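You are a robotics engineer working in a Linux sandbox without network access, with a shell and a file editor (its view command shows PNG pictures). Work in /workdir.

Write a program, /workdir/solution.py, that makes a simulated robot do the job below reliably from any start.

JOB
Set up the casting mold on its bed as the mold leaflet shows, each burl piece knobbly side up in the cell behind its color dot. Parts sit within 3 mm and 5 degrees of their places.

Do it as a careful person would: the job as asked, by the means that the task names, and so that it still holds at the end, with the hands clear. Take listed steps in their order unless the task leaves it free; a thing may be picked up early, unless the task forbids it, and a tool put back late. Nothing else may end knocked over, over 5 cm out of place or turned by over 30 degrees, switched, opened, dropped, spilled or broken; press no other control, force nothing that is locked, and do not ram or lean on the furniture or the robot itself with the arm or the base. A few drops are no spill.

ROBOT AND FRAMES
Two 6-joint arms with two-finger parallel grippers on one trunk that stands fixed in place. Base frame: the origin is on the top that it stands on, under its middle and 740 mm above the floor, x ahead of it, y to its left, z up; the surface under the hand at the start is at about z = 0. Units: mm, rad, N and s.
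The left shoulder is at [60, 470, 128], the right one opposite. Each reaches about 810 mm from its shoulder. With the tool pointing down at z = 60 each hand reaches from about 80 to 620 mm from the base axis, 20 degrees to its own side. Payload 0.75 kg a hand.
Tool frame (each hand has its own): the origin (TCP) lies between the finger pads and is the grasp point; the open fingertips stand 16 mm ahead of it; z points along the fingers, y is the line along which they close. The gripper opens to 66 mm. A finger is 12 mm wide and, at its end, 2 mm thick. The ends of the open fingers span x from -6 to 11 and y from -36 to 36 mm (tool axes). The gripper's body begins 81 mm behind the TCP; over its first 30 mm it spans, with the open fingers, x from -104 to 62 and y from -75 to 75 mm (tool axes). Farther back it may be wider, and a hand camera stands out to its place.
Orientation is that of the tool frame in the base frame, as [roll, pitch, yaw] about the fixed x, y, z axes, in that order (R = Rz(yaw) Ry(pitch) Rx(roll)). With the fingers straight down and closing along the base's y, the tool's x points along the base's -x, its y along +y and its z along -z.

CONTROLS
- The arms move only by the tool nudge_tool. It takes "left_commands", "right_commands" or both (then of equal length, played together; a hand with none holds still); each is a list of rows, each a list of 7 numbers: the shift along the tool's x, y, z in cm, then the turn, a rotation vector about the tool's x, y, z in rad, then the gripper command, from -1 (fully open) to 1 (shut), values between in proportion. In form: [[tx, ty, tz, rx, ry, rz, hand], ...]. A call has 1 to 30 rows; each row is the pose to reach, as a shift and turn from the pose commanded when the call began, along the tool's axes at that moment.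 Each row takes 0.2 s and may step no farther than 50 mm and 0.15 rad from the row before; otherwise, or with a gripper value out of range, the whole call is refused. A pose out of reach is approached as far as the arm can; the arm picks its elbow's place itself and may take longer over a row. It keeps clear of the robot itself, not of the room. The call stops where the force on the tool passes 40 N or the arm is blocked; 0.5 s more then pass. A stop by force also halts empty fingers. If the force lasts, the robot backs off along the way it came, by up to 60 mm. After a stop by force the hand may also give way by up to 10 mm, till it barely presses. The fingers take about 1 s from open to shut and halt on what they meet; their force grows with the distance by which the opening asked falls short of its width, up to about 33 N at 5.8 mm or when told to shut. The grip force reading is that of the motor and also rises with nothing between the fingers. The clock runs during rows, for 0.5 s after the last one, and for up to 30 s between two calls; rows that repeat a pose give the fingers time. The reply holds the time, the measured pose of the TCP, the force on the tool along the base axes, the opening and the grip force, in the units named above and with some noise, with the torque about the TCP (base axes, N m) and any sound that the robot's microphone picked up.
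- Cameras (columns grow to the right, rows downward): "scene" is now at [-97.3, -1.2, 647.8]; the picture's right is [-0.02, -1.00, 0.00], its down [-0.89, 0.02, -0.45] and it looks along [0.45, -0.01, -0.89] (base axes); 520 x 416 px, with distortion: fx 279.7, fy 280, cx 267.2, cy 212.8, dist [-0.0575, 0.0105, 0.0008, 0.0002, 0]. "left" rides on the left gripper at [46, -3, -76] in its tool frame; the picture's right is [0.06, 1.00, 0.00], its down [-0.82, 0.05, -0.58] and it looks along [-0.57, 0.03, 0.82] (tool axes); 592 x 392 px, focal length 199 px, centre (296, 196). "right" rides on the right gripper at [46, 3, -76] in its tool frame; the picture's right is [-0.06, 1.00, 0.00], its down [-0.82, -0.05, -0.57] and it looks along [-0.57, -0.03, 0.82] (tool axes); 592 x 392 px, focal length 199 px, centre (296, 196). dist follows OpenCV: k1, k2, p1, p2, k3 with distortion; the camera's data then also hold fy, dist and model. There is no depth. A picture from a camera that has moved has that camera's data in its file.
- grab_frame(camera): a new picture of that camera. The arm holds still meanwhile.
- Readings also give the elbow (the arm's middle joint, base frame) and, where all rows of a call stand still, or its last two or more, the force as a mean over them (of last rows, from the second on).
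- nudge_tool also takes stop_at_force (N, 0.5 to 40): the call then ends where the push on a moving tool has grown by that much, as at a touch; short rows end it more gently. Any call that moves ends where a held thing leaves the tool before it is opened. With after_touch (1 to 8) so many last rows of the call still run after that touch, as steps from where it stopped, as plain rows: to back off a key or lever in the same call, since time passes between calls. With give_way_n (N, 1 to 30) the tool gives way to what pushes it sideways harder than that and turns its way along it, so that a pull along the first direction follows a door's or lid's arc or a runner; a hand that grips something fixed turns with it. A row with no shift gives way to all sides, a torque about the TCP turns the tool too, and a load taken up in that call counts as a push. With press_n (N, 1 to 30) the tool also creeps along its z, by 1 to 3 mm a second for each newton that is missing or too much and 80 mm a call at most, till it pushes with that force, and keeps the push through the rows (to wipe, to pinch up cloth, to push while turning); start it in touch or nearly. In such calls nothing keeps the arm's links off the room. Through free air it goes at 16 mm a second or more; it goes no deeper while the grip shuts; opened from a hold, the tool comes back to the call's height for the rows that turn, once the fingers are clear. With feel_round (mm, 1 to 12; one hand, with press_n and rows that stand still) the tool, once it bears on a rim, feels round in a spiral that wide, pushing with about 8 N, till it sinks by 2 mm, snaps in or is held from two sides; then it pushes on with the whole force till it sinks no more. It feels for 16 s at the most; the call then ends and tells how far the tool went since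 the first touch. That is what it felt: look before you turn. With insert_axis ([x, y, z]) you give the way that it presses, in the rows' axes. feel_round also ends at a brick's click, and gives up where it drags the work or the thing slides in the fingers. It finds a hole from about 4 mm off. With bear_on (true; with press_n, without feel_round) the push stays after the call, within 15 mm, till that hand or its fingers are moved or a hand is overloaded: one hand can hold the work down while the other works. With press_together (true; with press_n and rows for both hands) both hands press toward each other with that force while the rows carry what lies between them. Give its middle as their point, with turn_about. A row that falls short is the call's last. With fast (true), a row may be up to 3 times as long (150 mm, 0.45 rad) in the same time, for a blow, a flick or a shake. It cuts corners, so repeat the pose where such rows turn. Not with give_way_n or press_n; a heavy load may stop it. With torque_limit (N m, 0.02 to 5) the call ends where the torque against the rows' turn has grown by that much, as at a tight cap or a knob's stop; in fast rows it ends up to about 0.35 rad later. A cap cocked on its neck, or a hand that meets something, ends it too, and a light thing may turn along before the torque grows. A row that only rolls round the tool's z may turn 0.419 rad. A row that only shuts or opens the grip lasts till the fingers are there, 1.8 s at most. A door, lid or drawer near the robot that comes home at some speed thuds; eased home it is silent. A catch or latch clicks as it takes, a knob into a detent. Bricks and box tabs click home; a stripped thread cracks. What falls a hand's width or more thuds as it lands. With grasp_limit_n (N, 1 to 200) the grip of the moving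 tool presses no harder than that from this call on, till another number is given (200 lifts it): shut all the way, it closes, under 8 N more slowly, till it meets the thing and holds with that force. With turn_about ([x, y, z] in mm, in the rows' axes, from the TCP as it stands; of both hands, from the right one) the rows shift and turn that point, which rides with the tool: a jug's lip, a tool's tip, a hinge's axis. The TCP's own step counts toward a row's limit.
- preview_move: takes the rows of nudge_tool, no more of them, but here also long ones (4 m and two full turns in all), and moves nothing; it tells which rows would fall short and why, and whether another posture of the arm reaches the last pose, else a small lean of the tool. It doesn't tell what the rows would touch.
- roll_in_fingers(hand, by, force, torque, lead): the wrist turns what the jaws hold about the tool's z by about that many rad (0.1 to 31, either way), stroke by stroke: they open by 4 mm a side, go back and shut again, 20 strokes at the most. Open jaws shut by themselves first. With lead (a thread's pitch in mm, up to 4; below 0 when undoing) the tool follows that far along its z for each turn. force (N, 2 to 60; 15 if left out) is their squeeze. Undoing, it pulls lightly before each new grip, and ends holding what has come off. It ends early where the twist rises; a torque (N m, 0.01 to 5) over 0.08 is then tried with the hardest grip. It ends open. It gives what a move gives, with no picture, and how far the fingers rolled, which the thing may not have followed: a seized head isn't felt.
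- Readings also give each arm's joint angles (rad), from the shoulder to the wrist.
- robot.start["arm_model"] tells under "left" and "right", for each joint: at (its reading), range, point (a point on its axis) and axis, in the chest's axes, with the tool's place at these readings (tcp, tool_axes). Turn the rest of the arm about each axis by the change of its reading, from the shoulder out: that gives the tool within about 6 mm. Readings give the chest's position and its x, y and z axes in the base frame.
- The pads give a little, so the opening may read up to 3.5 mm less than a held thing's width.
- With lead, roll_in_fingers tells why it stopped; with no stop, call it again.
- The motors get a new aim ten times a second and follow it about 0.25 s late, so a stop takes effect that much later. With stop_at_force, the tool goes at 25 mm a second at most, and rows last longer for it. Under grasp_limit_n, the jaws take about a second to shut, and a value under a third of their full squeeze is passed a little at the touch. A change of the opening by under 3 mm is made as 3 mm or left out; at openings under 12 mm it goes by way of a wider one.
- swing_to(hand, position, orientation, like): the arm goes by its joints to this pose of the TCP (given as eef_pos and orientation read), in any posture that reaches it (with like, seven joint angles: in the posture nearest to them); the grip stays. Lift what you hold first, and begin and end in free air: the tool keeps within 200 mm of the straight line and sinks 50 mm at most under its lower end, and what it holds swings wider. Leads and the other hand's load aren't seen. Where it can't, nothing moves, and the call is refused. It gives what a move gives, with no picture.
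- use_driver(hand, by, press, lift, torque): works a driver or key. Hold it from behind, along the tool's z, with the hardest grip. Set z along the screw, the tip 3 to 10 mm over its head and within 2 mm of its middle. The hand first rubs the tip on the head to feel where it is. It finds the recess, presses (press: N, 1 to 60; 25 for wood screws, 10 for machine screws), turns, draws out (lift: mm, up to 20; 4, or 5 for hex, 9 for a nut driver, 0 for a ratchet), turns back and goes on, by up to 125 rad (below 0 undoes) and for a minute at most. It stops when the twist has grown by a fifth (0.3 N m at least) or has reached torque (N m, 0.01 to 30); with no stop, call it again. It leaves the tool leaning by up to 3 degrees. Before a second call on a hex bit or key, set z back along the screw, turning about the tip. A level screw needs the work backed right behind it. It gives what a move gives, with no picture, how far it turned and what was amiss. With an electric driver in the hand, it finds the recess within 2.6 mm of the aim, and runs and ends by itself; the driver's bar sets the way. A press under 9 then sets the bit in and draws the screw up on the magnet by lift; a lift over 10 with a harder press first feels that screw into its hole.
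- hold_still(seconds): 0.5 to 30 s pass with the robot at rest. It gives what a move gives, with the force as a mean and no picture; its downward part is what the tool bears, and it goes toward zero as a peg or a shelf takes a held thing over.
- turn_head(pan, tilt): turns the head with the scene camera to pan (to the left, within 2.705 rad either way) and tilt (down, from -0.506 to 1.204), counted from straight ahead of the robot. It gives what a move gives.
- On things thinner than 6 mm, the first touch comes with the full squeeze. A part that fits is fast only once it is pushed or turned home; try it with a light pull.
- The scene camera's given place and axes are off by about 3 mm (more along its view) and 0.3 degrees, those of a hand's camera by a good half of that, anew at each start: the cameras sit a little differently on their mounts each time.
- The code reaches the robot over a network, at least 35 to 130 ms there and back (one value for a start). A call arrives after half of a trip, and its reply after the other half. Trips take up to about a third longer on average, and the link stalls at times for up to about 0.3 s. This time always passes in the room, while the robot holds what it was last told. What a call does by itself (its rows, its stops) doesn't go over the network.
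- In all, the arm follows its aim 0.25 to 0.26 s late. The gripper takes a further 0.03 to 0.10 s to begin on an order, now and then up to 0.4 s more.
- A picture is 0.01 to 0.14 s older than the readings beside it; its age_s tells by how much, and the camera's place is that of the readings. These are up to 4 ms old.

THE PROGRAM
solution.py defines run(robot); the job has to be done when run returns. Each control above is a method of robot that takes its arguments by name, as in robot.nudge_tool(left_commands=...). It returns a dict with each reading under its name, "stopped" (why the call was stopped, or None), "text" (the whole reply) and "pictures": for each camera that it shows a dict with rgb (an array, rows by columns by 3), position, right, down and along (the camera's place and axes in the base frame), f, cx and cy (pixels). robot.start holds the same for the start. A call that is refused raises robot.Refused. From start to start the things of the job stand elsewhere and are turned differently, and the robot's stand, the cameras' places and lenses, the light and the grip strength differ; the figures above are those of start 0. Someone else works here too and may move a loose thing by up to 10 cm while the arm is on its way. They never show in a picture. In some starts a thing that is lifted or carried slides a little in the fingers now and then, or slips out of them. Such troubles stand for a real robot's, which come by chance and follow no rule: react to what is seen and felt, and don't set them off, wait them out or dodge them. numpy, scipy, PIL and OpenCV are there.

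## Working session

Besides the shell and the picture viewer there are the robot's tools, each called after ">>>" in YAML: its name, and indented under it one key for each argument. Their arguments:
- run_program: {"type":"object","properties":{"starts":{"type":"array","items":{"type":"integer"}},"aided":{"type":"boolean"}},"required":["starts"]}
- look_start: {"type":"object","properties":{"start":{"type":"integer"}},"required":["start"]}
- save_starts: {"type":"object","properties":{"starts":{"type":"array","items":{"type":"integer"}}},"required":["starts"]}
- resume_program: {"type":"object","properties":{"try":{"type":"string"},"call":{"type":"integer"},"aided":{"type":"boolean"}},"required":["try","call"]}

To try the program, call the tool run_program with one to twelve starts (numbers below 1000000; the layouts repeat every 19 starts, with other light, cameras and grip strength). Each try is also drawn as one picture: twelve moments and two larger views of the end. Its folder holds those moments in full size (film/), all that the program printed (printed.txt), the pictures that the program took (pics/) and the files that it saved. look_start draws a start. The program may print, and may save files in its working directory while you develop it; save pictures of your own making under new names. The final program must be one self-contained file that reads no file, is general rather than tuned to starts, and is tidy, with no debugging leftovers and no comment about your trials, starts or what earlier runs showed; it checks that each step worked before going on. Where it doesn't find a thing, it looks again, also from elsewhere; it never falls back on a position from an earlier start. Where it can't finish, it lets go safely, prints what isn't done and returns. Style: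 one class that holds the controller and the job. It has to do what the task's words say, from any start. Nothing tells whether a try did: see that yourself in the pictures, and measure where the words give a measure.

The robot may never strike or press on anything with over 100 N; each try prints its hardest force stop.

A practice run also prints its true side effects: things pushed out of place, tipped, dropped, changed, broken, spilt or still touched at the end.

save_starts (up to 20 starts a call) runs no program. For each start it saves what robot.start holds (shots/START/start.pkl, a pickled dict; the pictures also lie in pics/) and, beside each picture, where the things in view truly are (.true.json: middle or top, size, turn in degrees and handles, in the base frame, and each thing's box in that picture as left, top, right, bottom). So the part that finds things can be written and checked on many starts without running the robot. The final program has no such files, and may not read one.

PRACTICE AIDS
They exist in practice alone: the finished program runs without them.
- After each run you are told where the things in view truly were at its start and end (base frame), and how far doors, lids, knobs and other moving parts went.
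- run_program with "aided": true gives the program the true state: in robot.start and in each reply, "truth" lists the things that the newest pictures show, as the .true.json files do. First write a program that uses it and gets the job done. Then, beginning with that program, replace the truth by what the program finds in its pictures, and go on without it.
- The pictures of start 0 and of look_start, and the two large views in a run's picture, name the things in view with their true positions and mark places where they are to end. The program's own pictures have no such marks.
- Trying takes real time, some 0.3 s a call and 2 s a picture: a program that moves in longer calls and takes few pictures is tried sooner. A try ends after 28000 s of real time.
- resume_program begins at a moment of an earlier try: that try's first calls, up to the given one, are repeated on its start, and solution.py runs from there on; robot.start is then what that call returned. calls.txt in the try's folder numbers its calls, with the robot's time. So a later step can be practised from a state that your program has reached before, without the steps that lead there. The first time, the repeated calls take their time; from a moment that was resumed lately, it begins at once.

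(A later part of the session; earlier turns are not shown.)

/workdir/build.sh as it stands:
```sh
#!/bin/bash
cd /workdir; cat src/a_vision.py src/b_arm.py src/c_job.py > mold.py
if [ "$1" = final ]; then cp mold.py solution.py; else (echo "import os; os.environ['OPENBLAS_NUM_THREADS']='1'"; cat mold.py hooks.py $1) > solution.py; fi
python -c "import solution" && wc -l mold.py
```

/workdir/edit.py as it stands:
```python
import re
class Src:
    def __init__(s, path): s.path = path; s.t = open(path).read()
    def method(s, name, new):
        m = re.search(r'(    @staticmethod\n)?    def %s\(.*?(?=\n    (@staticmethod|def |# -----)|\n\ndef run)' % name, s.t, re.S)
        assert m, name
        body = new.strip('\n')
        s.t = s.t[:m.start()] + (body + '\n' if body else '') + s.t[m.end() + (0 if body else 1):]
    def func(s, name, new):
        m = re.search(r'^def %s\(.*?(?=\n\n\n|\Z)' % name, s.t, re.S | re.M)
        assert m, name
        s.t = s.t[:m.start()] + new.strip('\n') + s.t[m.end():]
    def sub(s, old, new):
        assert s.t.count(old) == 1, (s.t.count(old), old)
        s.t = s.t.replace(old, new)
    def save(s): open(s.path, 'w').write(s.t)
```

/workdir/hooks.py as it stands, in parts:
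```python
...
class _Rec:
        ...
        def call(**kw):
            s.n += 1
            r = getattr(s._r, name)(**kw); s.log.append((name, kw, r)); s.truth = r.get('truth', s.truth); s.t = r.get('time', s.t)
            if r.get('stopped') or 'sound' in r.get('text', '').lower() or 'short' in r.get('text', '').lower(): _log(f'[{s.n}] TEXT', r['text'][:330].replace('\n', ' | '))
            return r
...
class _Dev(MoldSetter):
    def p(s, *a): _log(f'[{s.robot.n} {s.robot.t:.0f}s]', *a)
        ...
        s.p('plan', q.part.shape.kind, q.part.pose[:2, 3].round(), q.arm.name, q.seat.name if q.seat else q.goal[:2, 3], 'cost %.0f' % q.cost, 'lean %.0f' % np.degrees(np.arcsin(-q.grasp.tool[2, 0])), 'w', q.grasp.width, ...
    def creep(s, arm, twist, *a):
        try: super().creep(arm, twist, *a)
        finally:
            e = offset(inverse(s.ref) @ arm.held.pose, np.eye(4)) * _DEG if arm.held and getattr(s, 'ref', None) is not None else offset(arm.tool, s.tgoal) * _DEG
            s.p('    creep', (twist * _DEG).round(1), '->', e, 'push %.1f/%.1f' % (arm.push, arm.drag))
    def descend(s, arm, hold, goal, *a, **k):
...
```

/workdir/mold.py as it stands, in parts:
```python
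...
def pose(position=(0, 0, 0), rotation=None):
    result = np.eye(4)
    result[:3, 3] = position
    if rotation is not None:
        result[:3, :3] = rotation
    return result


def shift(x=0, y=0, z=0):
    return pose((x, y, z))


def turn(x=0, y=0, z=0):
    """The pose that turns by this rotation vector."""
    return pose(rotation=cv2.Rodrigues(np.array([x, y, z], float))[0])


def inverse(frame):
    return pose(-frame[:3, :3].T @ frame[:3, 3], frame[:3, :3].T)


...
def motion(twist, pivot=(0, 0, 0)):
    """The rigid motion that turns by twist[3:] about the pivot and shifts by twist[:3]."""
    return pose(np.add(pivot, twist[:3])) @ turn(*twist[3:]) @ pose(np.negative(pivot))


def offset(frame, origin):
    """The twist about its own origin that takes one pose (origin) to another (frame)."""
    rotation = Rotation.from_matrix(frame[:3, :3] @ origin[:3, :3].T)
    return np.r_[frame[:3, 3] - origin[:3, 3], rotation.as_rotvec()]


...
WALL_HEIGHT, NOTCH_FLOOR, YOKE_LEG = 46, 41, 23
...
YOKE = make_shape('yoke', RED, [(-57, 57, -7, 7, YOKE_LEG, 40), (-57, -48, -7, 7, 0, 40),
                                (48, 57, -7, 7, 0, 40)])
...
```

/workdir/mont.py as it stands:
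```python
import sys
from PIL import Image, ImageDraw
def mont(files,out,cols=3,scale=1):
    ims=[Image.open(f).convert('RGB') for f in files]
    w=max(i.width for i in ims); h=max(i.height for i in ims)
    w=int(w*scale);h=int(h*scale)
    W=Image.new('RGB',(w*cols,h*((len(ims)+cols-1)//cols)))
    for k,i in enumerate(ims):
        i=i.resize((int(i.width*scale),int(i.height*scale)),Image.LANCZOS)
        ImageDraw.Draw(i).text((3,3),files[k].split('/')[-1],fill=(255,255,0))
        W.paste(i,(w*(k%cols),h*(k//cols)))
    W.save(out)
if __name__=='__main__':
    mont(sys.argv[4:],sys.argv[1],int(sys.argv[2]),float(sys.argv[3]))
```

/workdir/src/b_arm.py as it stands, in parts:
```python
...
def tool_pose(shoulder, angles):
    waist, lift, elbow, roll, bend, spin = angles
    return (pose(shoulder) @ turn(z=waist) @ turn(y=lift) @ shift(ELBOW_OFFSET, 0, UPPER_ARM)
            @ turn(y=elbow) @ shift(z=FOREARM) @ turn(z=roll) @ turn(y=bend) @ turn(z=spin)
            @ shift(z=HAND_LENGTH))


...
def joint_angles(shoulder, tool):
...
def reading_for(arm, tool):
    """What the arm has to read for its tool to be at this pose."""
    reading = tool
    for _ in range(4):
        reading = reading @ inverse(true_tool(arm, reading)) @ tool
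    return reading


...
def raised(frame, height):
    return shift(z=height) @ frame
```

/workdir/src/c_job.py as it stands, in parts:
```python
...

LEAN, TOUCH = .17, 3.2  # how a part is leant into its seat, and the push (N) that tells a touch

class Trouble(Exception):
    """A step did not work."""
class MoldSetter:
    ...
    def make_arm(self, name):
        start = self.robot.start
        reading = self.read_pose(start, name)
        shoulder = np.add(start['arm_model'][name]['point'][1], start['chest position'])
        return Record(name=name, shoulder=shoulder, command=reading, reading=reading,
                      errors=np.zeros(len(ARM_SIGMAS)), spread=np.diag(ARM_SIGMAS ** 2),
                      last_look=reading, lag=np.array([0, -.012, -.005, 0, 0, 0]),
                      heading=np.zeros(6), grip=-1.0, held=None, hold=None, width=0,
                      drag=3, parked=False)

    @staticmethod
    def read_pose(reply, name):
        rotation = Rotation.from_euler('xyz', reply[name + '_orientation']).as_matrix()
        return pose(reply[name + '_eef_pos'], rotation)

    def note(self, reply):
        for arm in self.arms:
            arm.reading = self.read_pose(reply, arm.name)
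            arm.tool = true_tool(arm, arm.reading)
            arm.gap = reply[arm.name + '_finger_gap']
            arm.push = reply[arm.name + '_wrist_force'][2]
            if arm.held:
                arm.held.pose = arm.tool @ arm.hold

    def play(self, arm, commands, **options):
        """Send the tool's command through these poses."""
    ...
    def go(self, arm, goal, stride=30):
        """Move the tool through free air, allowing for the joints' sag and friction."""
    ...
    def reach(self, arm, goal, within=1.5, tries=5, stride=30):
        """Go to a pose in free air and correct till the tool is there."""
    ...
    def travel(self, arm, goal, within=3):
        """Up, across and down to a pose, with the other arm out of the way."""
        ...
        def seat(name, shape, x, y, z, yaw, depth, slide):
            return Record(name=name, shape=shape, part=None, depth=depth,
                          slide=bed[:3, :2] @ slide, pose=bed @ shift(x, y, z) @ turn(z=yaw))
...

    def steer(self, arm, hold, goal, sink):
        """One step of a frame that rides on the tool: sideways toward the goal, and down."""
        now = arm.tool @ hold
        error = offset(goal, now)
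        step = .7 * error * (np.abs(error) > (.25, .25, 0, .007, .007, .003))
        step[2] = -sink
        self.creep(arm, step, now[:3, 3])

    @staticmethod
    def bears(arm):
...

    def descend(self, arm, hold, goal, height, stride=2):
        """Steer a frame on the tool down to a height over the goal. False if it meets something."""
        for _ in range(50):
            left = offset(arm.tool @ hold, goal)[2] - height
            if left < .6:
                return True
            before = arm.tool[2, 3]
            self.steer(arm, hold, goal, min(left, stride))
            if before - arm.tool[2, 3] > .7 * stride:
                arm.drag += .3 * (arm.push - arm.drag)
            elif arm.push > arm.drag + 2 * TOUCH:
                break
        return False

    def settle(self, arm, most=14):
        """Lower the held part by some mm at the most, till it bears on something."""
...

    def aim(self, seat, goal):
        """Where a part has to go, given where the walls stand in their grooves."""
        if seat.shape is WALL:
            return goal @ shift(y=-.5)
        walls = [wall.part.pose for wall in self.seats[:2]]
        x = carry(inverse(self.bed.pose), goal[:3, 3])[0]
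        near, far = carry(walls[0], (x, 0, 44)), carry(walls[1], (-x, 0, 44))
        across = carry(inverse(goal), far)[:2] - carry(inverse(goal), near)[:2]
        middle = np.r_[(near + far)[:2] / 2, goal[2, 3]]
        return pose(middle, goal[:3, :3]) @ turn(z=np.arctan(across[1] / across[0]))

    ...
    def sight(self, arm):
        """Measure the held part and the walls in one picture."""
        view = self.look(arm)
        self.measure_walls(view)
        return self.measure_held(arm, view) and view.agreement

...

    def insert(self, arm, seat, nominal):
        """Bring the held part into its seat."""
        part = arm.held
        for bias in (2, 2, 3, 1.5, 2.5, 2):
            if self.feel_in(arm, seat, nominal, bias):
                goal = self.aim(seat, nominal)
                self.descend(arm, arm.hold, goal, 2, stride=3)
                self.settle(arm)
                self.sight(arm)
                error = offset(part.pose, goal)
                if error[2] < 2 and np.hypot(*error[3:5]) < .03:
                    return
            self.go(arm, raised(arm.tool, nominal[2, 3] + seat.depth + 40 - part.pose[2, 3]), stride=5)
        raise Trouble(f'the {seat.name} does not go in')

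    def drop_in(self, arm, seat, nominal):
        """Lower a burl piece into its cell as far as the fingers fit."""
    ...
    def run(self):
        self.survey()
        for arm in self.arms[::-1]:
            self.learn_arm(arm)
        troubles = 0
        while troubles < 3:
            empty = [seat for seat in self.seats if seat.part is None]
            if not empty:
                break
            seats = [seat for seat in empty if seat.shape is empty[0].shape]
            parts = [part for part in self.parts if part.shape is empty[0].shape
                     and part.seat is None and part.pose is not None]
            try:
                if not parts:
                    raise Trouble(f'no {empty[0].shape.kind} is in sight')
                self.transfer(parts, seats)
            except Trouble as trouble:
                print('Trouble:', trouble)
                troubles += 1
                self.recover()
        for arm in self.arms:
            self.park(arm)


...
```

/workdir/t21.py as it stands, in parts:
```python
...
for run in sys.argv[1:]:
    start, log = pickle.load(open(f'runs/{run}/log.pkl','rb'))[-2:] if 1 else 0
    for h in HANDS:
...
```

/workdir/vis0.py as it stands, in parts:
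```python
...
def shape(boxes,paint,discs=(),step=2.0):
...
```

View /workdir/tmp/m.jpg

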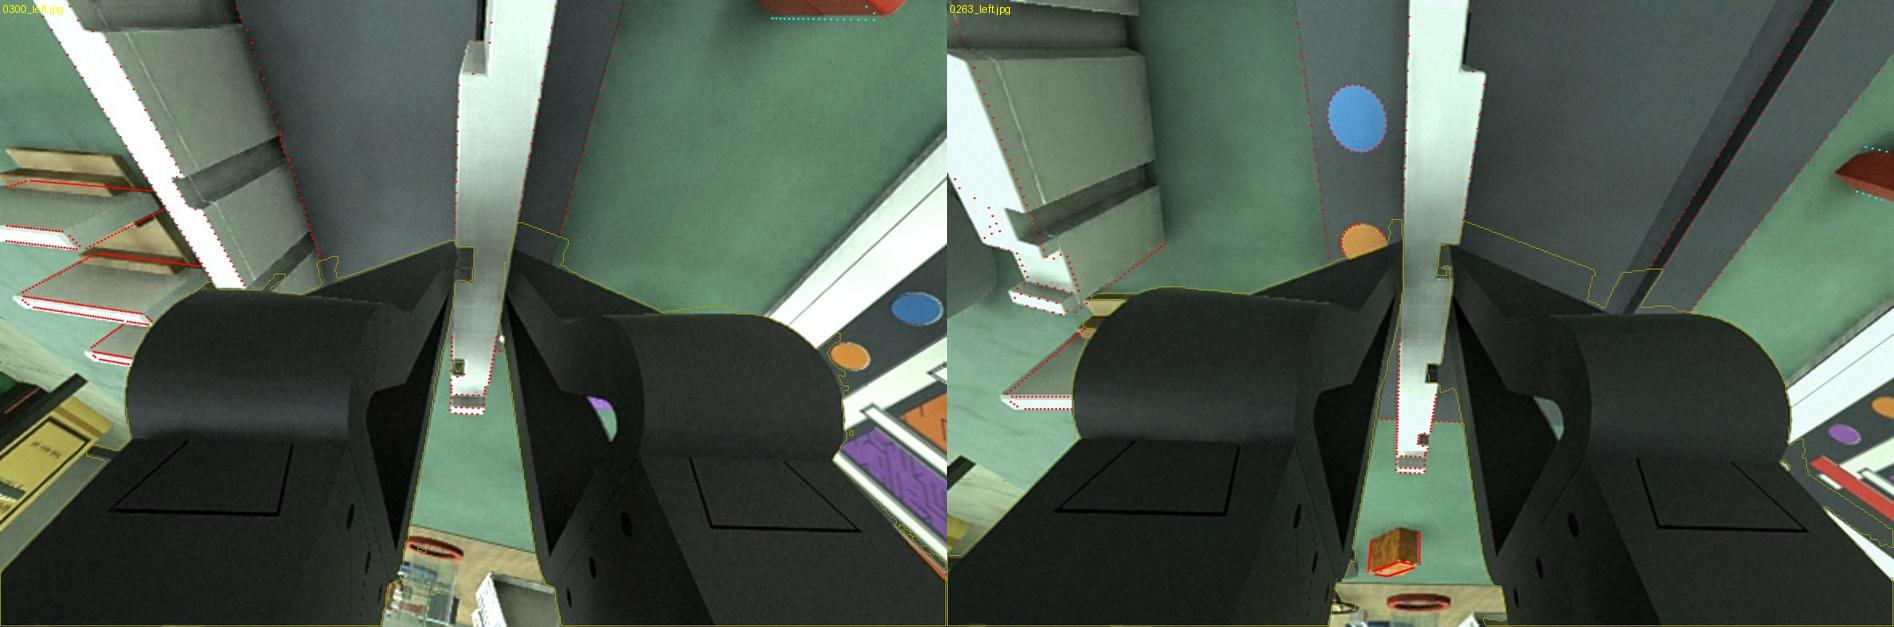

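```bash
cd /workdir
python - <<'EOF'
from edit import Src
c=Src('src/c_job.py')
c.method('creep', '''
    def creep(self, arm, *twists, pivot=(0, 0, 0)):
        """Add small twists to the command, one after the other, gently."""
        now, commands = joint_angles(arm.shoulder, arm.reading), []
        angles = joint_angles(arm.shoulder, arm.command)
        for twist in twists:
            goal = reading_for(arm, motion(twist, pivot) @ arm.tool)
            change = joint_angles(arm.shoulder, goal) - now
            count = 3 + int(np.abs(change).max() / .02)
            commands += [tool_pose(arm.shoulder, angles + change * (k + 1) / count)
                         for k in range(count)]
            angles = angles + change
        self.play(arm, commands + commands[-1:] * 2)
''')
c.method('steer', '''
    def steer(self, arm, hold, goal, sink):
        """One step of a frame that rides on the tool: sideways toward the goal, and down."""
        now = arm.tool @ hold
        error = offset(goal, now)
        step = .7 * error * (np.abs(error) > (.3, .3, 0, .008, .008, .003))
        step[2] = -sink
        self.creep(arm, step, pivot=now[:3, 3])
''')
c.method('bears', '''
    @staticmethod
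    def load(arm):
        """How much harder the arm pushes down than it takes to sink through free air."""
        return arm.push - np.median(arm.drags[-7:])
''')
c.method('descend', '''
    def descend(self, arm, hold, goal, height, stride=2):
        """Steer a frame on the tool down to a height over the goal. False if it meets something."""
        for _ in range(50):
            left = offset(arm.tool @ hold, goal)[2] - height
            if left < .6:
                return True
            if self.load(arm) > PRESS:
                break
            before = arm.tool[2, 3]
            self.steer(arm, hold, goal, min(left, stride))
            if before - arm.tool[2, 3] > .6 * stride:
                arm.drags.append(arm.push)
        return False
''')
c.method('settle', '''
    def settle(self, arm, force):
        """Lower the held part the last bit, till it bears on something with this force."""
        for _ in range(14):
            if self.load(arm) < force:
                self.creep(arm, (0, 0, -1, 0, 0, 0))
''')
c.sub("drag=3, parked", "drags=[2], parked")
c.sub("LEAN, TOUCH = .17, 3.2  # how a part is leant into its seat, and the push (N) that tells a touch", "LEAN = .17  # by how much a part is leant as it enters its seat\nTOUCH, PRESS = 2.5, 7  # the pushes (N) that tell a touch and that bring a part home")
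c.method('feel_in', '''
    def tap_along(self, arm, edge, rim, slide, beyond):
        """Tap a leaning part along the rim that it bears on, till it is in line or sinks.

        Friction holds it while it bears, and also while it is pushed against a side. So it is
        moved between taps, and along each axis only as far as needed.
        """
        def error():
            return offset(np.eye(4), inverse(rim) @ arm.tool @ edge)

        def in_base(twist):
            return np.kron(np.eye(2), rim[:3, :3]) @ twist
        first, asked = error()[:2], np.zeros(2)
        for _ in range(14):
            self.settle(arm, TOUCH)
            way = error()
            spare = asked - (first - way[:2])
            due = (way[:2] * slide + beyond > .2) & (spare * slide < 5)
            if way[2] > 3 or not (due * slide).any():
                break
            step = np.where(slide, due * slide, .6 * way[:2] * (np.abs(spare) < 3))
            asked += step
            lift = np.array([0, 0, self.load(arm) / 3 + .4, 0, 0, 0])
            self.creep(arm, lift, in_base(np.r_[step, 0, 0, 0, .6 * way[5]]), -.7 * lift,
                       pivot=rim[:3, 3])
        self.creep(arm, in_base(np.r_[np.clip(spare, -1.5, 1.5) - spare, 0, 0, 0, 0]))

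    def feel_in(self, arm, seat, nominal, beyond):
        """Lean the held part so that a lower edge dips into its seat; line it up and right it."""
        leg = YOKE_LEG if seat.shape is YOKE else 0
        slide = (seat.slide @ nominal[:3, :2]).round()
        lean = np.array([-LEAN * slide[1], 2 * slide[0] / seat.shape.size[0], 0])

        def edge():
            return arm.hold @ shift(z=leg)

        def rim():
            return raised(self.aim(seat, nominal), seat.depth + leg)

        def entry():
            return rim() @ shift(*-1.8 * slide) @ turn(*lean)
        self.travel(arm, raised(entry(), leg + 30) @ inverse(edge()))
        self.sight(arm)
        self.reach(arm, raised(entry(), leg + 20) @ inverse(edge()), within=2.5)
        self.descend(arm, edge(), entry(), leg + 11)
        if not self.sight(arm) or not self.descend(arm, edge(), entry(), 1.5, stride=1.5):
            return False
        self.tap_along(arm, edge(), rim(), slide, beyond)
        for share in (.6, .3, 0, 0):
            self.steer(arm, edge(), rim() @ shift(*.3 * slide) @ turn(*share * lean),
                       np.clip((PRESS - self.load(arm)) / 3, 0, 1.8))
        if offset(rim(), arm.tool @ edge())[2] < 3.5:
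            self.settle(arm, PRESS)
        return offset(rim(), arm.tool @ edge())[2] > 3
''')
c.method('insert', '''
    def insert(self, arm, seat, nominal):
        """Bring the held part into its seat."""
        part = arm.held
        for beyond in (0, .4, 0, .8, -.3, .4, 1.2, 0):
            if self.feel_in(arm, seat, nominal, beyond):
                goal = self.aim(seat, nominal)
                self.descend(arm, arm.hold, goal, 2, stride=3)
                self.settle(arm, 2 * TOUCH)
                self.sight(arm)
                error = offset(part.pose, goal)
                if error[2] < 2 and np.hypot(*error[3:5]) < .03:
                    return
            self.go(arm, raised(arm.tool, nominal[2, 3] + seat.depth + 40 - part.pose[2, 3]), stride=5)
        raise Trouble(f'the {seat.name} does not go in')
''')
c.sub("        self.settle(arm)\n", "        self.settle(arm, TOUCH)\n")
c.sub("while troubles < 3:", "while troubles < 2:")
c.save()
h=Src('hooks.py')
h.sub("def creep(s, arm, twist, *a):\n        try: super().creep(arm, twist, *a)", "def creep(s, arm, *tw, **k):\n        twist = np.sum(tw, 0)\n        try: super().creep(arm, *tw, **k)")
h.sub("'push %.1f/%.1f' % (arm.push, arm.drag))", "'load %.1f' % s.load(arm))")
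h.sub("s.p('    creep', (twist * _DEG).round(1), '->', e,", "s.p('    creep', *('%.1f' % v for v in twist * _DEG), '->', *('%.1f' % v for v in e),")
h.sub("    def aim(", """    def tap_along(s, arm, *a):
        e = lambda: ' '.join('%.1f' % v for v in offset(inverse(s.ref) @ arm.held.pose, np.eye(4)) * _DEG)
        n = s.robot.n; e0 = e(); super().tap_along(arm, *a); s.p('  TAP', s.robot.n - n, 'calls', e0, '=>', e())
    def aim(""")
h.save()
EOF
./build.sh; cat > sumry.sh <<'EOF'
#!/bin/bash
# usage: sumry.sh run_dir [n]
grep -E "plan|FEEL|TAP|RECOVER|TEXT|SEATED" runs/$1/dbg.txt | cut -c1-${3:-150} | head -${2:-70}
EOF
cat > seg.sh <<'EOF'
#!/bin/bash
# usage: seg.sh run_dir first last
awk -v a=$2 -v b=$3 '{n=substr($1,2)+0} n>=a && n<=b' runs/$1/dbg.txt | cut -c1-${4:-130} | head -90
EOF
chmod +x *.sh
```

```text
1219 mold.py
```

>>> run_program:
  starts: [4]

```text
start 4: the program ran to its end; ended at 1335 s after 850 calls; force stops 0; side effects: none; picture: runs/014_start4/film.png
truly, at the start (base frame, mm): slotted side wall middle [258.0, 218.0, 23.0], turned -79.0 degrees; red clamp yoke middle [487.0, 367.0, 20.0], turned -46.0 degrees; slotted side wall middle [139.0, 72.0, 23.0], turned -109.0 degrees; red clamp yoke middle [384.0, 81.0, 20.0], turned 159.0 degrees; white mold divider middle [102.0, -56.0, 25.0], turned -87.0 degrees; white mold divider middle [105.0, -100.0, 25.0], turned -87.0 degrees; white mold divider middle [107.0, -144.0, 25.0], turned -87.0 degrees; white mold divider middle [110.0, -188.0, 25.0], turned -87.0 degrees; blue burl piece middle [402.0, -266.0, 17.0], turned -88.0 degrees; orange burl piece middle [210.0, -369.0, 17.0], turned 146.0 degrees; purple burl piece middle [360.0, -114.0, 17.0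], turned 143.0 degrees; mold leaflet middle [523.0, 65.0, 133.0], turned -90.0 degrees; divider holder middle [106.0, -122.0, 8.0], turned -87.0 degrees
truly, at the end (base frame, mm): slotted side wall middle [219.0, -1.0, 31.0], turned -90.0 degrees; red clamp yoke middle [487.0, 367.0, 20.0], turned -46.0 degrees; slotted side wall middle [301.0, -1.0, 31.0], turned 90.0 degrees; red clamp yoke middle [384.0, 81.0, 20.0], turned 159.0 degrees; white mold divider middle [102.0, -58.0, 25.0], turned -87.0 degrees; white mold divider middle [105.0, -101.0, 25.0], turned -87.0 degrees; white mold divider middle [265.0, 24.0, 18.0], turned 96.0 degrees; white mold divider middle [248.0, -88.0, 18.0], turned 169.0 degrees; blue burl piece middle [402.0, -266.0, 17.0], turned -88.0 degrees; orange burl piece middle [210.0, -369.0, 17.0], turned 146.0 degrees; purple burl piece middle [360.0, -114.0, 17.0], turned 143.0 degrees; white oil strainer middle [253.0, 490.0, 21.0], turned -90.0 degrees; red exhaust valve middle [253.0, 535.0, 17.0], turned -90.0 degrees; small steel washer middle [195.0, 555.0, 21.0], turned -90.0 degrees; short green vane middle [253.0, 580.0, 20.0], turned 0.0 degrees; pump parts board middle [225.0, 595.0, 12.0], turned -90.0 degrees
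Trouble: the divider 4 does not go in
Trouble: the divider 4 does not go in
cpu 36.509423438
```

```bash
cd /workdir && ./sumry.sh 014_start4
```

```text
[35 54s] plan wall [252. 211.] left near wall cost 8 lean 10 w 12.0 0.1s
[38 59s] plan wall [253. 211.] left near wall cost 8 lean 10 w 12.0 0.1s
[89 145s]   TAP 13 calls -2.3 1.8 6.4 10.2 0.4 -0.2 => 0.3 0.9 4.5 10.3 0.5 0.2
[94 155s] FEEL near wall 0 False
[124 204s]   TAP 12 calls -2.4 1.4 6.6 9.5 1.2 0.1 => 0.6 1.7 4.8 9.5 0.7 0.1
[128 212s] FEEL near wall 0.4 True
[135 219s] SEATED near wall True 156/173 [-0.88 -0.95  1.34 -0.8   0.41 -0.18]
[135 219s] plan wall [134.  67.] left far wall cost 10 lean 30 w 12.0 0.1s
[139 223s] plan wall [133.  69.] left far wall cost 19 lean 10 w 12.0 0.1s
[192 316s]   TAP 17 calls 1.7 1.4 7.5 9.6 -0.8 0.2 => 0.6 1.3 2.4 10.0 -0.8 -0.0
[196 324s] FEEL far wall 0 True
[202 329s] SEATED far wall True 135/144 [ 0.68  1.04  1.37  1.46 -0.3  -0.03]
[202 329s] plan divider [ 103. -192.] right divider 4 cost 7 lean 0 w 8.0 0.1s
[207 340s] plan divider [ 102. -193.] right divider 4 cost 7 lean 0 w 8.0 0.1s
[254 408s]   TAP 14 calls -1.9 -2.0 42.1 -9.6 -0.3 0.1 => 0.5 0.8 32.6 -9.1 -0.5 -0.5
[258 416s] FEEL divider 4 0 True
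[288 459s]   TAP 13 calls -0.1 -1.1 42.4 -9.5 0.2 0.2 => -0.2 -1.7 31.5 -9.5 0.1 -0.1
[292 467s] FEEL divider 4 0.4 True
[322 509s]   TAP 12 calls -0.1 -2.2 42.2 -10.0 0.1 0.0 => -0.1 -0.9 30.8 -9.9 0.2 -0.0
[326 518s] FEEL divider 4 0 True
[359 565s]   TAP 15 calls -0.1 -1.2 42.3 -9.8 -0.3 -0.0 => -0.2 -0.7 29.9 -9.8 -0.4 0.2
[363 573s] FEEL divider 4 0.8 True
[394 617s]   TAP 12 calls -0.9 -1.2 41.8 -9.7 0.0 0.1 => -0.4 -0.6 33.2 -9.3 -0.1 0.1
[398 625s] FEEL divider 4 -0.3 True
[432 674s]   TAP 15 calls -0.5 -2.2 41.9 -9.7 0.3 -0.0 => 0.2 -1.5 28.7 -9.5 0.2 -0.1
[436 682s] FEEL divider 4 0.4 True
[470 731s]   TAP 15 calls -0.3 -1.7 41.6 -9.9 -0.1 0.0 => 0.4 -0.7 29.5 -9.6 -0.3 0.1
[474 739s] FEEL divider 4 1.2 True
[507 786s]   TAP 15 calls 0.4 -1.5 42.0 -9.5 0.0 -0.1 => 0.8 -1.5 28.9 -9.4 0.0 -0.2
[511 795s] FEEL divider 4 0 True
[514 800s] RECOVER Trouble('the divider 4 does not go in')
[518 806s] plan divider [ 101. -149.] right divider 4 cost 8 lean 0 w 8.0 0.1s
[521 814s] plan divider [ 100. -150.] right divider 4 cost 7 lean 0 w 8.0 0.1s
[568 891s]   TAP 12 calls 0.7 2.0 42.2 10.1 0.1 0.1 => -0.5 1.4 33.5 9.9 -0.0 0.3
[572 899s] FEEL divider 4 0 True
[611 960s]   TAP 12 calls 0.5 2.0 42.1 9.7 0.0 0.1 => 0.1 0.4 33.9 9.8 0.0 0.2
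[615 968s] FEEL divider 4 0.4 True
[656 1033s]   TAP 15 calls 0.6 2.2 41.5 9.8 0.1 0.0 => -0.2 -0.1 33.8 10.0 0.2 0.2
[660 1041s] FEEL divider 4 0 True
[702 1104s]   TAP 12 calls 0.4 3.4 41.4 10.4 0.1 -0.1 => 0.4 -0.2 33.5 10.0 0.2 0.1
[706 1112s] FEEL divider 4 0.8 True
[744 1170s]   TAP 12 calls 0.3 2.6 42.0 10.0 -0.2 0.1 => -0.8 0.5 33.1 9.7 -0.0 -0.0
[748 1178s] FEEL divider 4 -0.3 True
[774 1217s] FEEL divider 4 0.4 False
[792 1242s] FEEL divider 4 1.2 False
[826 1292s]   TAP 11 calls -0.2 0.7 41.5 9.7 0.6 -0.2 => 0.1 1.5 31.7 10.0 0.6 -0.3
[830 1300s] FEEL divider 4 0 True
[845 1325s] RECOVER Trouble('the divider 4 does not go in')
```

```bash
cd /workdir && ./seg.sh 014_start4 126 135; ./seg.sh 014_start4 240 268
```

```text
[126 208s]     creep -0.6 0.4 -1.6 0.0 3.1 0.2 -> 0.2 0.3 0.9 4.3 0.6 -0.1 load -0.9
[127 210s]     creep -0.4 0.0 -1.8 -0.4 3.0 0.0 -> -0.2 0.2 -0.4 1.4 0.2 -0.1 load -0.3
[128 212s]     creep -0.3 -0.3 -1.8 0.0 1.0 0.0 -> 0.8 0.0 -0.5 0.3 0.3 -0.1 load 1.2
[128 212s] FEEL near wall 0.4 True
[128 212s]    descend (2,) {'stride': 3}
[129 214s]     creep 0.0 0.0 -1.0 0.0 0.0 0.0 -> 0.7 0.2 -0.6 0.2 0.3 -0.2 load 5.5
[130 214s]   cal left True 129/143 [ 0.04 -0.18 -0.29 -0.02  0.04 -0.02]
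[130 214s]   held ['103/111', '102/111'] change [-0.1   0.04 -0.16  0.   -0.38 -0.02]
[135 219s]   cal left True 226/274 [ 0.21  0.07  0.09  0.04 -0.03 -0.02]
[135 219s] SEATED near wall True 156/173 [-0.88 -0.95  1.34 -0.8   0.41 -0.18]
[135 219s] plan wall [134.  67.] left far wall cost 10 lean 30 w 12.0 0.1s
[240 386s]     creep 1.1 1.0 -1.5 0.0 0.8 -0.2 -> -1.9 -2.0 42.1 -9.6 -0.3 0.1 load -4.2
[241 387s]     creep 0.0 0.0 -1.0 0.0 0.0 0.0 -> -1.5 -2.1 42.0 -9.6 -0.4 0.0 load -3.4
[242 389s]     creep 0.0 0.0 -1.0 0.0 0.0 0.0 -> -0.5 -1.7 42.0 -9.5 -0.4 -0.1 load -1.7
[243 390s]     creep 0.0 0.0 -1.0 0.0 0.0 0.0 -> -0.4 -1.5 41.4 -9.5 -0.4 -0.1 load -1.3
[244 392s]     creep 0.0 0.0 -1.0 0.0 0.0 0.0 -> -0.0 -0.9 40.2 -9.4 -0.4 -0.1 load -0.7
[245 394s]     creep 0.0 0.0 -1.0 0.0 0.0 0.0 -> 0.1 -0.7 39.8 -9.4 -0.4 -0.1 load -0.6
[246 395s]     creep 0.0 0.0 -1.0 0.0 0.0 0.0 -> 0.2 -0.4 39.1 -9.3 -0.5 0.0 load -1.0
[247 397s]     creep 0.0 0.0 -1.0 0.0 0.0 0.0 -> 0.2 -0.4 38.1 -9.3 -0.4 0.0 load -0.6
[248 398s]     creep 0.0 0.0 -1.0 0.0 0.0 0.0 -> 0.2 0.2 36.1 -9.4 -0.4 0.0 load -0.7
[249 400s]     creep 0.0 0.0 -1.0 0.0 0.0 0.0 -> 0.9 0.5 35.6 -9.2 -0.5 0.0 load -0.1
[250 402s]     creep 0.0 0.0 -1.0 0.0 0.0 0.0 -> 0.5 0.3 34.8 -9.4 -0.4 0.0 load 0.1
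[251 403s]     creep 0.0 0.0 -1.0 0.0 0.0 0.0 -> 0.2 0.0 33.7 -9.4 -0.4 0.0 load -1.0
[252 405s]     creep 0.0 0.0 -1.0 0.0 0.0 0.0 -> 0.3 0.4 33.0 -9.2 -0.4 0.0 load -0.1
[253 406s]     creep 0.0 0.0 -1.0 0.0 0.0 0.0 -> 0.4 0.7 32.6 -9.1 -0.5 -0.5 load 4.0
[254 408s]     creep 0.8 1.2 -0.0 0.0 0.0 0.0 -> 0.5 0.8 32.6 -9.1 -0.5 -0.5 load 1.0
[254 408s]   TAP 14 calls -1.9 -2.0 42.1 -9.6 -0.3 0.1 => 0.5 0.8 32.6 -9.1 -0.5 -0.5
[255 410s]     creep -0.3 -0.4 -1.8 2.3 0.4 0.3 -> 0.6 2.0 32.2 -7.0 -0.2 0.2 load 8.5
[256 412s]     creep -0.4 -1.2 0.0 2.9 0.0 -0.2 -> 0.6 2.6 32.0 -3.8 -0.3 0.3 load 6.8
[257 414s]     creep -0.4 -1.6 -0.1 2.7 0.0 -0.2 -> -0.1 2.1 31.7 -0.8 -0.3 -0.2 load 3.5
[258 416s]     creep 0.0 -1.3 -1.2 0.5 0.0 0.1 -> -0.3 1.2 31.6 -0.4 -0.3 -0.3 load 7.7
[258 416s] FEEL divider 4 0 True
[258 416s]    descend (2,) {'stride': 3}
[259 416s]   cal right True 243/325 [-0.3   0.19 -0.2  -0.03 -0.01 -0.01]
[259 416s]   held ['23/49', '29/45'] change [-1.5   0.31 -2.59  0.   -5.63 -0.36]
[262 420s]   cal right True 352/469 [ 0.07 -0.06  0.25  0.04  0.07 -0.03]
[262 420s]   held ['30/49', '36/56'] change [-0.04 -0.09  0.22 -0.   -0.02  0.03]
[263 421s]    descend (11,) {}
[264 423s]     creep 0.0 0.5 -2.0 0.4 0.0 0.0 -> 0.3 -1.3 57.4 -10.0 0.4 0.1 load -0.3
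[265 424s]     creep 0.0 -0.3 -2.0 0.0 0.0 0.0 -> 0.2 -1.8 55.5 -10.0 0.4 0.1 load 0.0
[266 426s]     creep 0.0 0.0 -2.0 0.0 0.0 0.0 -> 0.0 -1.9 53.6 -9.9 0.3 0.0 load 0.7
[267 427s]     creep 0.0 0.0 -2.0 0.0 0.0 0.0 -> 0.0 -1.7 52.9 -9.9 0.3 0.0 load 0.7
[268 429s]     creep 0.0 0.0 -1.6 0.0 0.0 0.0 -> 0.3 -1.2 51.0 -9.7 0.4 0.1 load 1.8
```

```bash
cd /workdir && ls runs/014_start4/dbg | sed -n 14,40p | tr '\n' ' '; python mont.py tmp/m.jpg 2 0.7 runs/014_start4/dbg/0135_seat.jpg runs/014_start4/dbg/023[0-9]_right.jpg runs/014_start4/dbg/026[0-9]_right.jpg
```

```text
0042_id.jpg 0042_left.jpg 0061_left.jpg 0069_left.jpg 0097_left.jpg 0105_left.jpg 0130_left.jpg 0135_left.jpg 0135_seat.jpg 0139_id.jpg 0139_left.jpg 0144_id.jpg 0144_left.jpg 0163_left.jpg 0169_left.jpg 0197_left.jpg 0202_left.jpg 0202_seat.jpg 0207_id.jpg 0207_right.jpg 0209_id.jpg 0209_right.jpg 0227_right.jpg 0239_right.jpg 0259_right.jpg 0262_right.jpg 0269_right.jpg 
```

View /workdir/tmp/m.jpg

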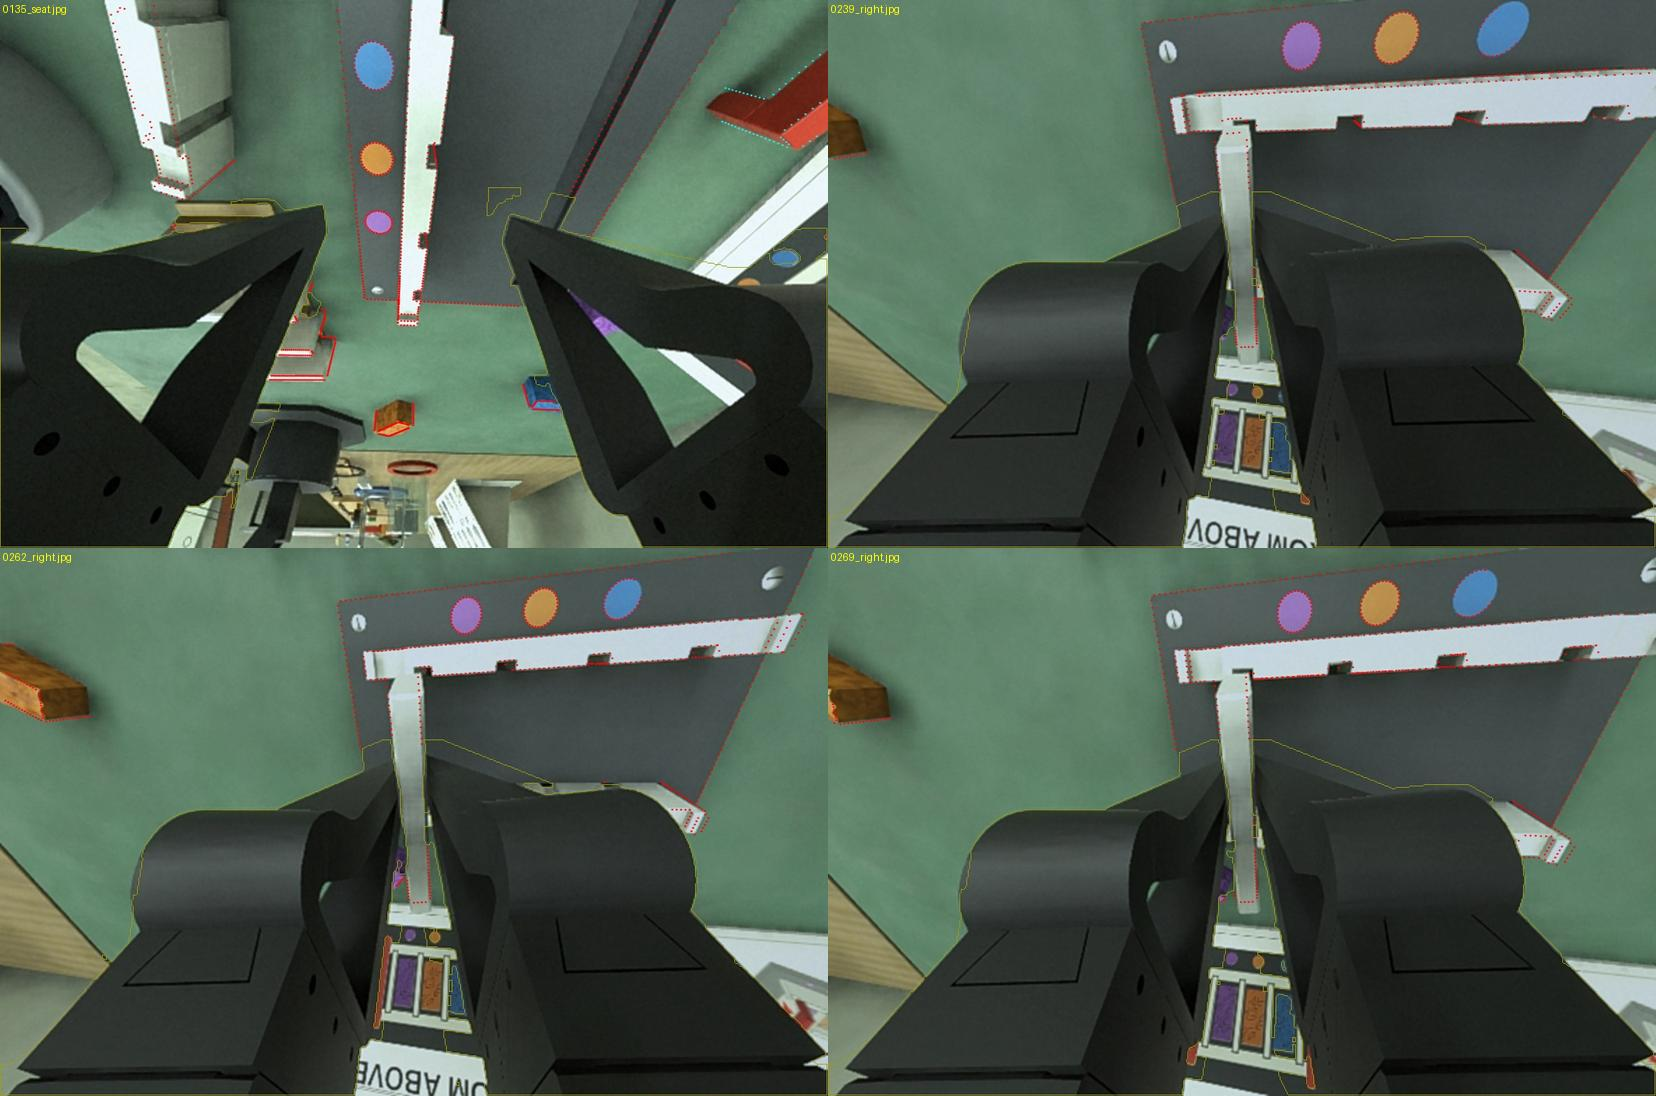

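```bash
cd /workdir && ./seg.sh 014_start4 207 239 | grep -v creep; cat crop.py; ls runs/014_start4/pics | grep png | sed -n 14,30p | tr '\n' ' '
cat > zoom.py <<'EOF'
"""zoom.py run out x0 x1 y0 y1 scale call [call...] : raw crops of hand pictures from log.pkl"""
import sys, pickle, numpy as np, cv2
run, out = sys.argv[1:3]; x0,x1,y0,y1 = map(int, sys.argv[3:7]); k=float(sys.argv[7])
start, log = pickle.load(open(f'runs/{run}/log.pkl','rb'))
ims=[]
for n in map(int, sys.argv[8:]):
    name,kw,r = log[n-1]; im = r['pictures'][kw['camera']]['rgb'][y0:y1,x0:x1,::-1]
    im=cv2.resize(np.ascontiguousarray(im),None,fx=k,fy=k,interpolation=cv2.INTER_CUBIC); cv2.putText(im,str(n),(3,14),0,.5,(0,255,255)); ims.append(im)
cv2.imwrite(out, np.hstack(ims))
EOF
python zoom.py 014_start4 tmp/z.jpg 250 340 60 290 3.5 209 227 239 259 262
```

```text
[207 340s]   cal right True 96/164 [ 1.41 -1.09 -1.17 -0.09  0.05 -0.14]
[207 340s]   ident divider True ['102/112'] [-1.34 -0.39  0.2  -0.    0.04 -0.39] z 4.2 up [ 0.04 -0.   57.3 ]
[207 340s] plan divider [ 102. -193.] right divider 4 cost 7 lean 0 w 8.0 0.1s
[209 341s]   cal right True 83/161 [ 0.61  0.38 -0.24  0.    0.   -0.03]
[209 341s]   ident divider True ['98/112'] [-0.54 -0.16  0.32  0.02  0.08  0.03] z 4.5 up [ 0.12 -0.02 57.3 ]
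[211 344s]    descend (0,) {'stride': 4}
[227 367s]   cal right True 291/435 [-1.22 -0.02  0.1   0.01 -0.18  0.05]
[227 367s]   held ['30/57', '30/56'] change [-0.07  0.03 -0.66  0.   -0.36 -0.12]
[228 368s]    descend (11,) {}
[239 384s]   cal right True 299/412 [ 0.12 -0.16 -0.25 -0.02  0.   -0.01]
[239 384s]   held ['32/56', '38/53'] change [ 1.1  -0.76  7.64 -0.01 -0.75 -0.07]
[239 384s]    descend (1.5,) {'stride': 1.5}
import sys,cv2,numpy as np
def crop(f,x0,y0,x1,y1,s,gamma=1.0,grid=True):
    im=cv2.imread(f)[y0:y1,x0:x1]
    im=cv2.resize(im,None,fx=s,fy=s,interpolation=cv2.INTER_CUBIC)
    im=(255*(im/255.)**gamma).astype(np.uint8)
    if grid:
        st=10 if s>=5 else 20
        for x in range((x0//st+1)*st,x1,st):
            u=int((x-x0+.5)*s); cv2.line(im,(u,0),(u,6),(0,255,255),1); cv2.putText(im,str(x),(u-12,18),0,.35,(0,255,255),1)
        for y in range((y0//st+1)*st,y1,st):
            v=int((y-y0+.5)*s); cv2.line(im,(0,v),(6,v),(0,255,255),1); cv2.putText(im,str(y),(8,v+4),0,.35,(0,255,255),1)
    return im
def sheet(ims,out,W=1600):
    rows=[];cur=[];w=0
    for i in ims:
        if w+i.shape[1]>W and cur: rows.append(cur);cur=[];w=0
        cur.append(i);w+=i.shape[1]+4
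    rows.append(cur)
    H=sum(max(i.shape[0] for i in r)+4 for r in rows); W=max(sum(i.shape[1]+4 for i in r) for r in rows)
    o=np.zeros((H,W,3),np.uint8);y=0
    for r in rows:
        x=0
        for i in r: o[y:y+i.shape[0],x:x+i.shape[1]]=i; x+=i.shape[1]+4
        y+=max(i.shape[0] for i in r)+4
    cv2.imwrite(out,o)
042_left.png 046_left.png 051_left.png 074_left.png 084_left.png 119_left.png 128_left.png 157_left.png 163_left.png 167_left.png 173_left.png 194_left.png 200_left.png 231_left.png 237_left.png 242_right.png 244_right.png 
```

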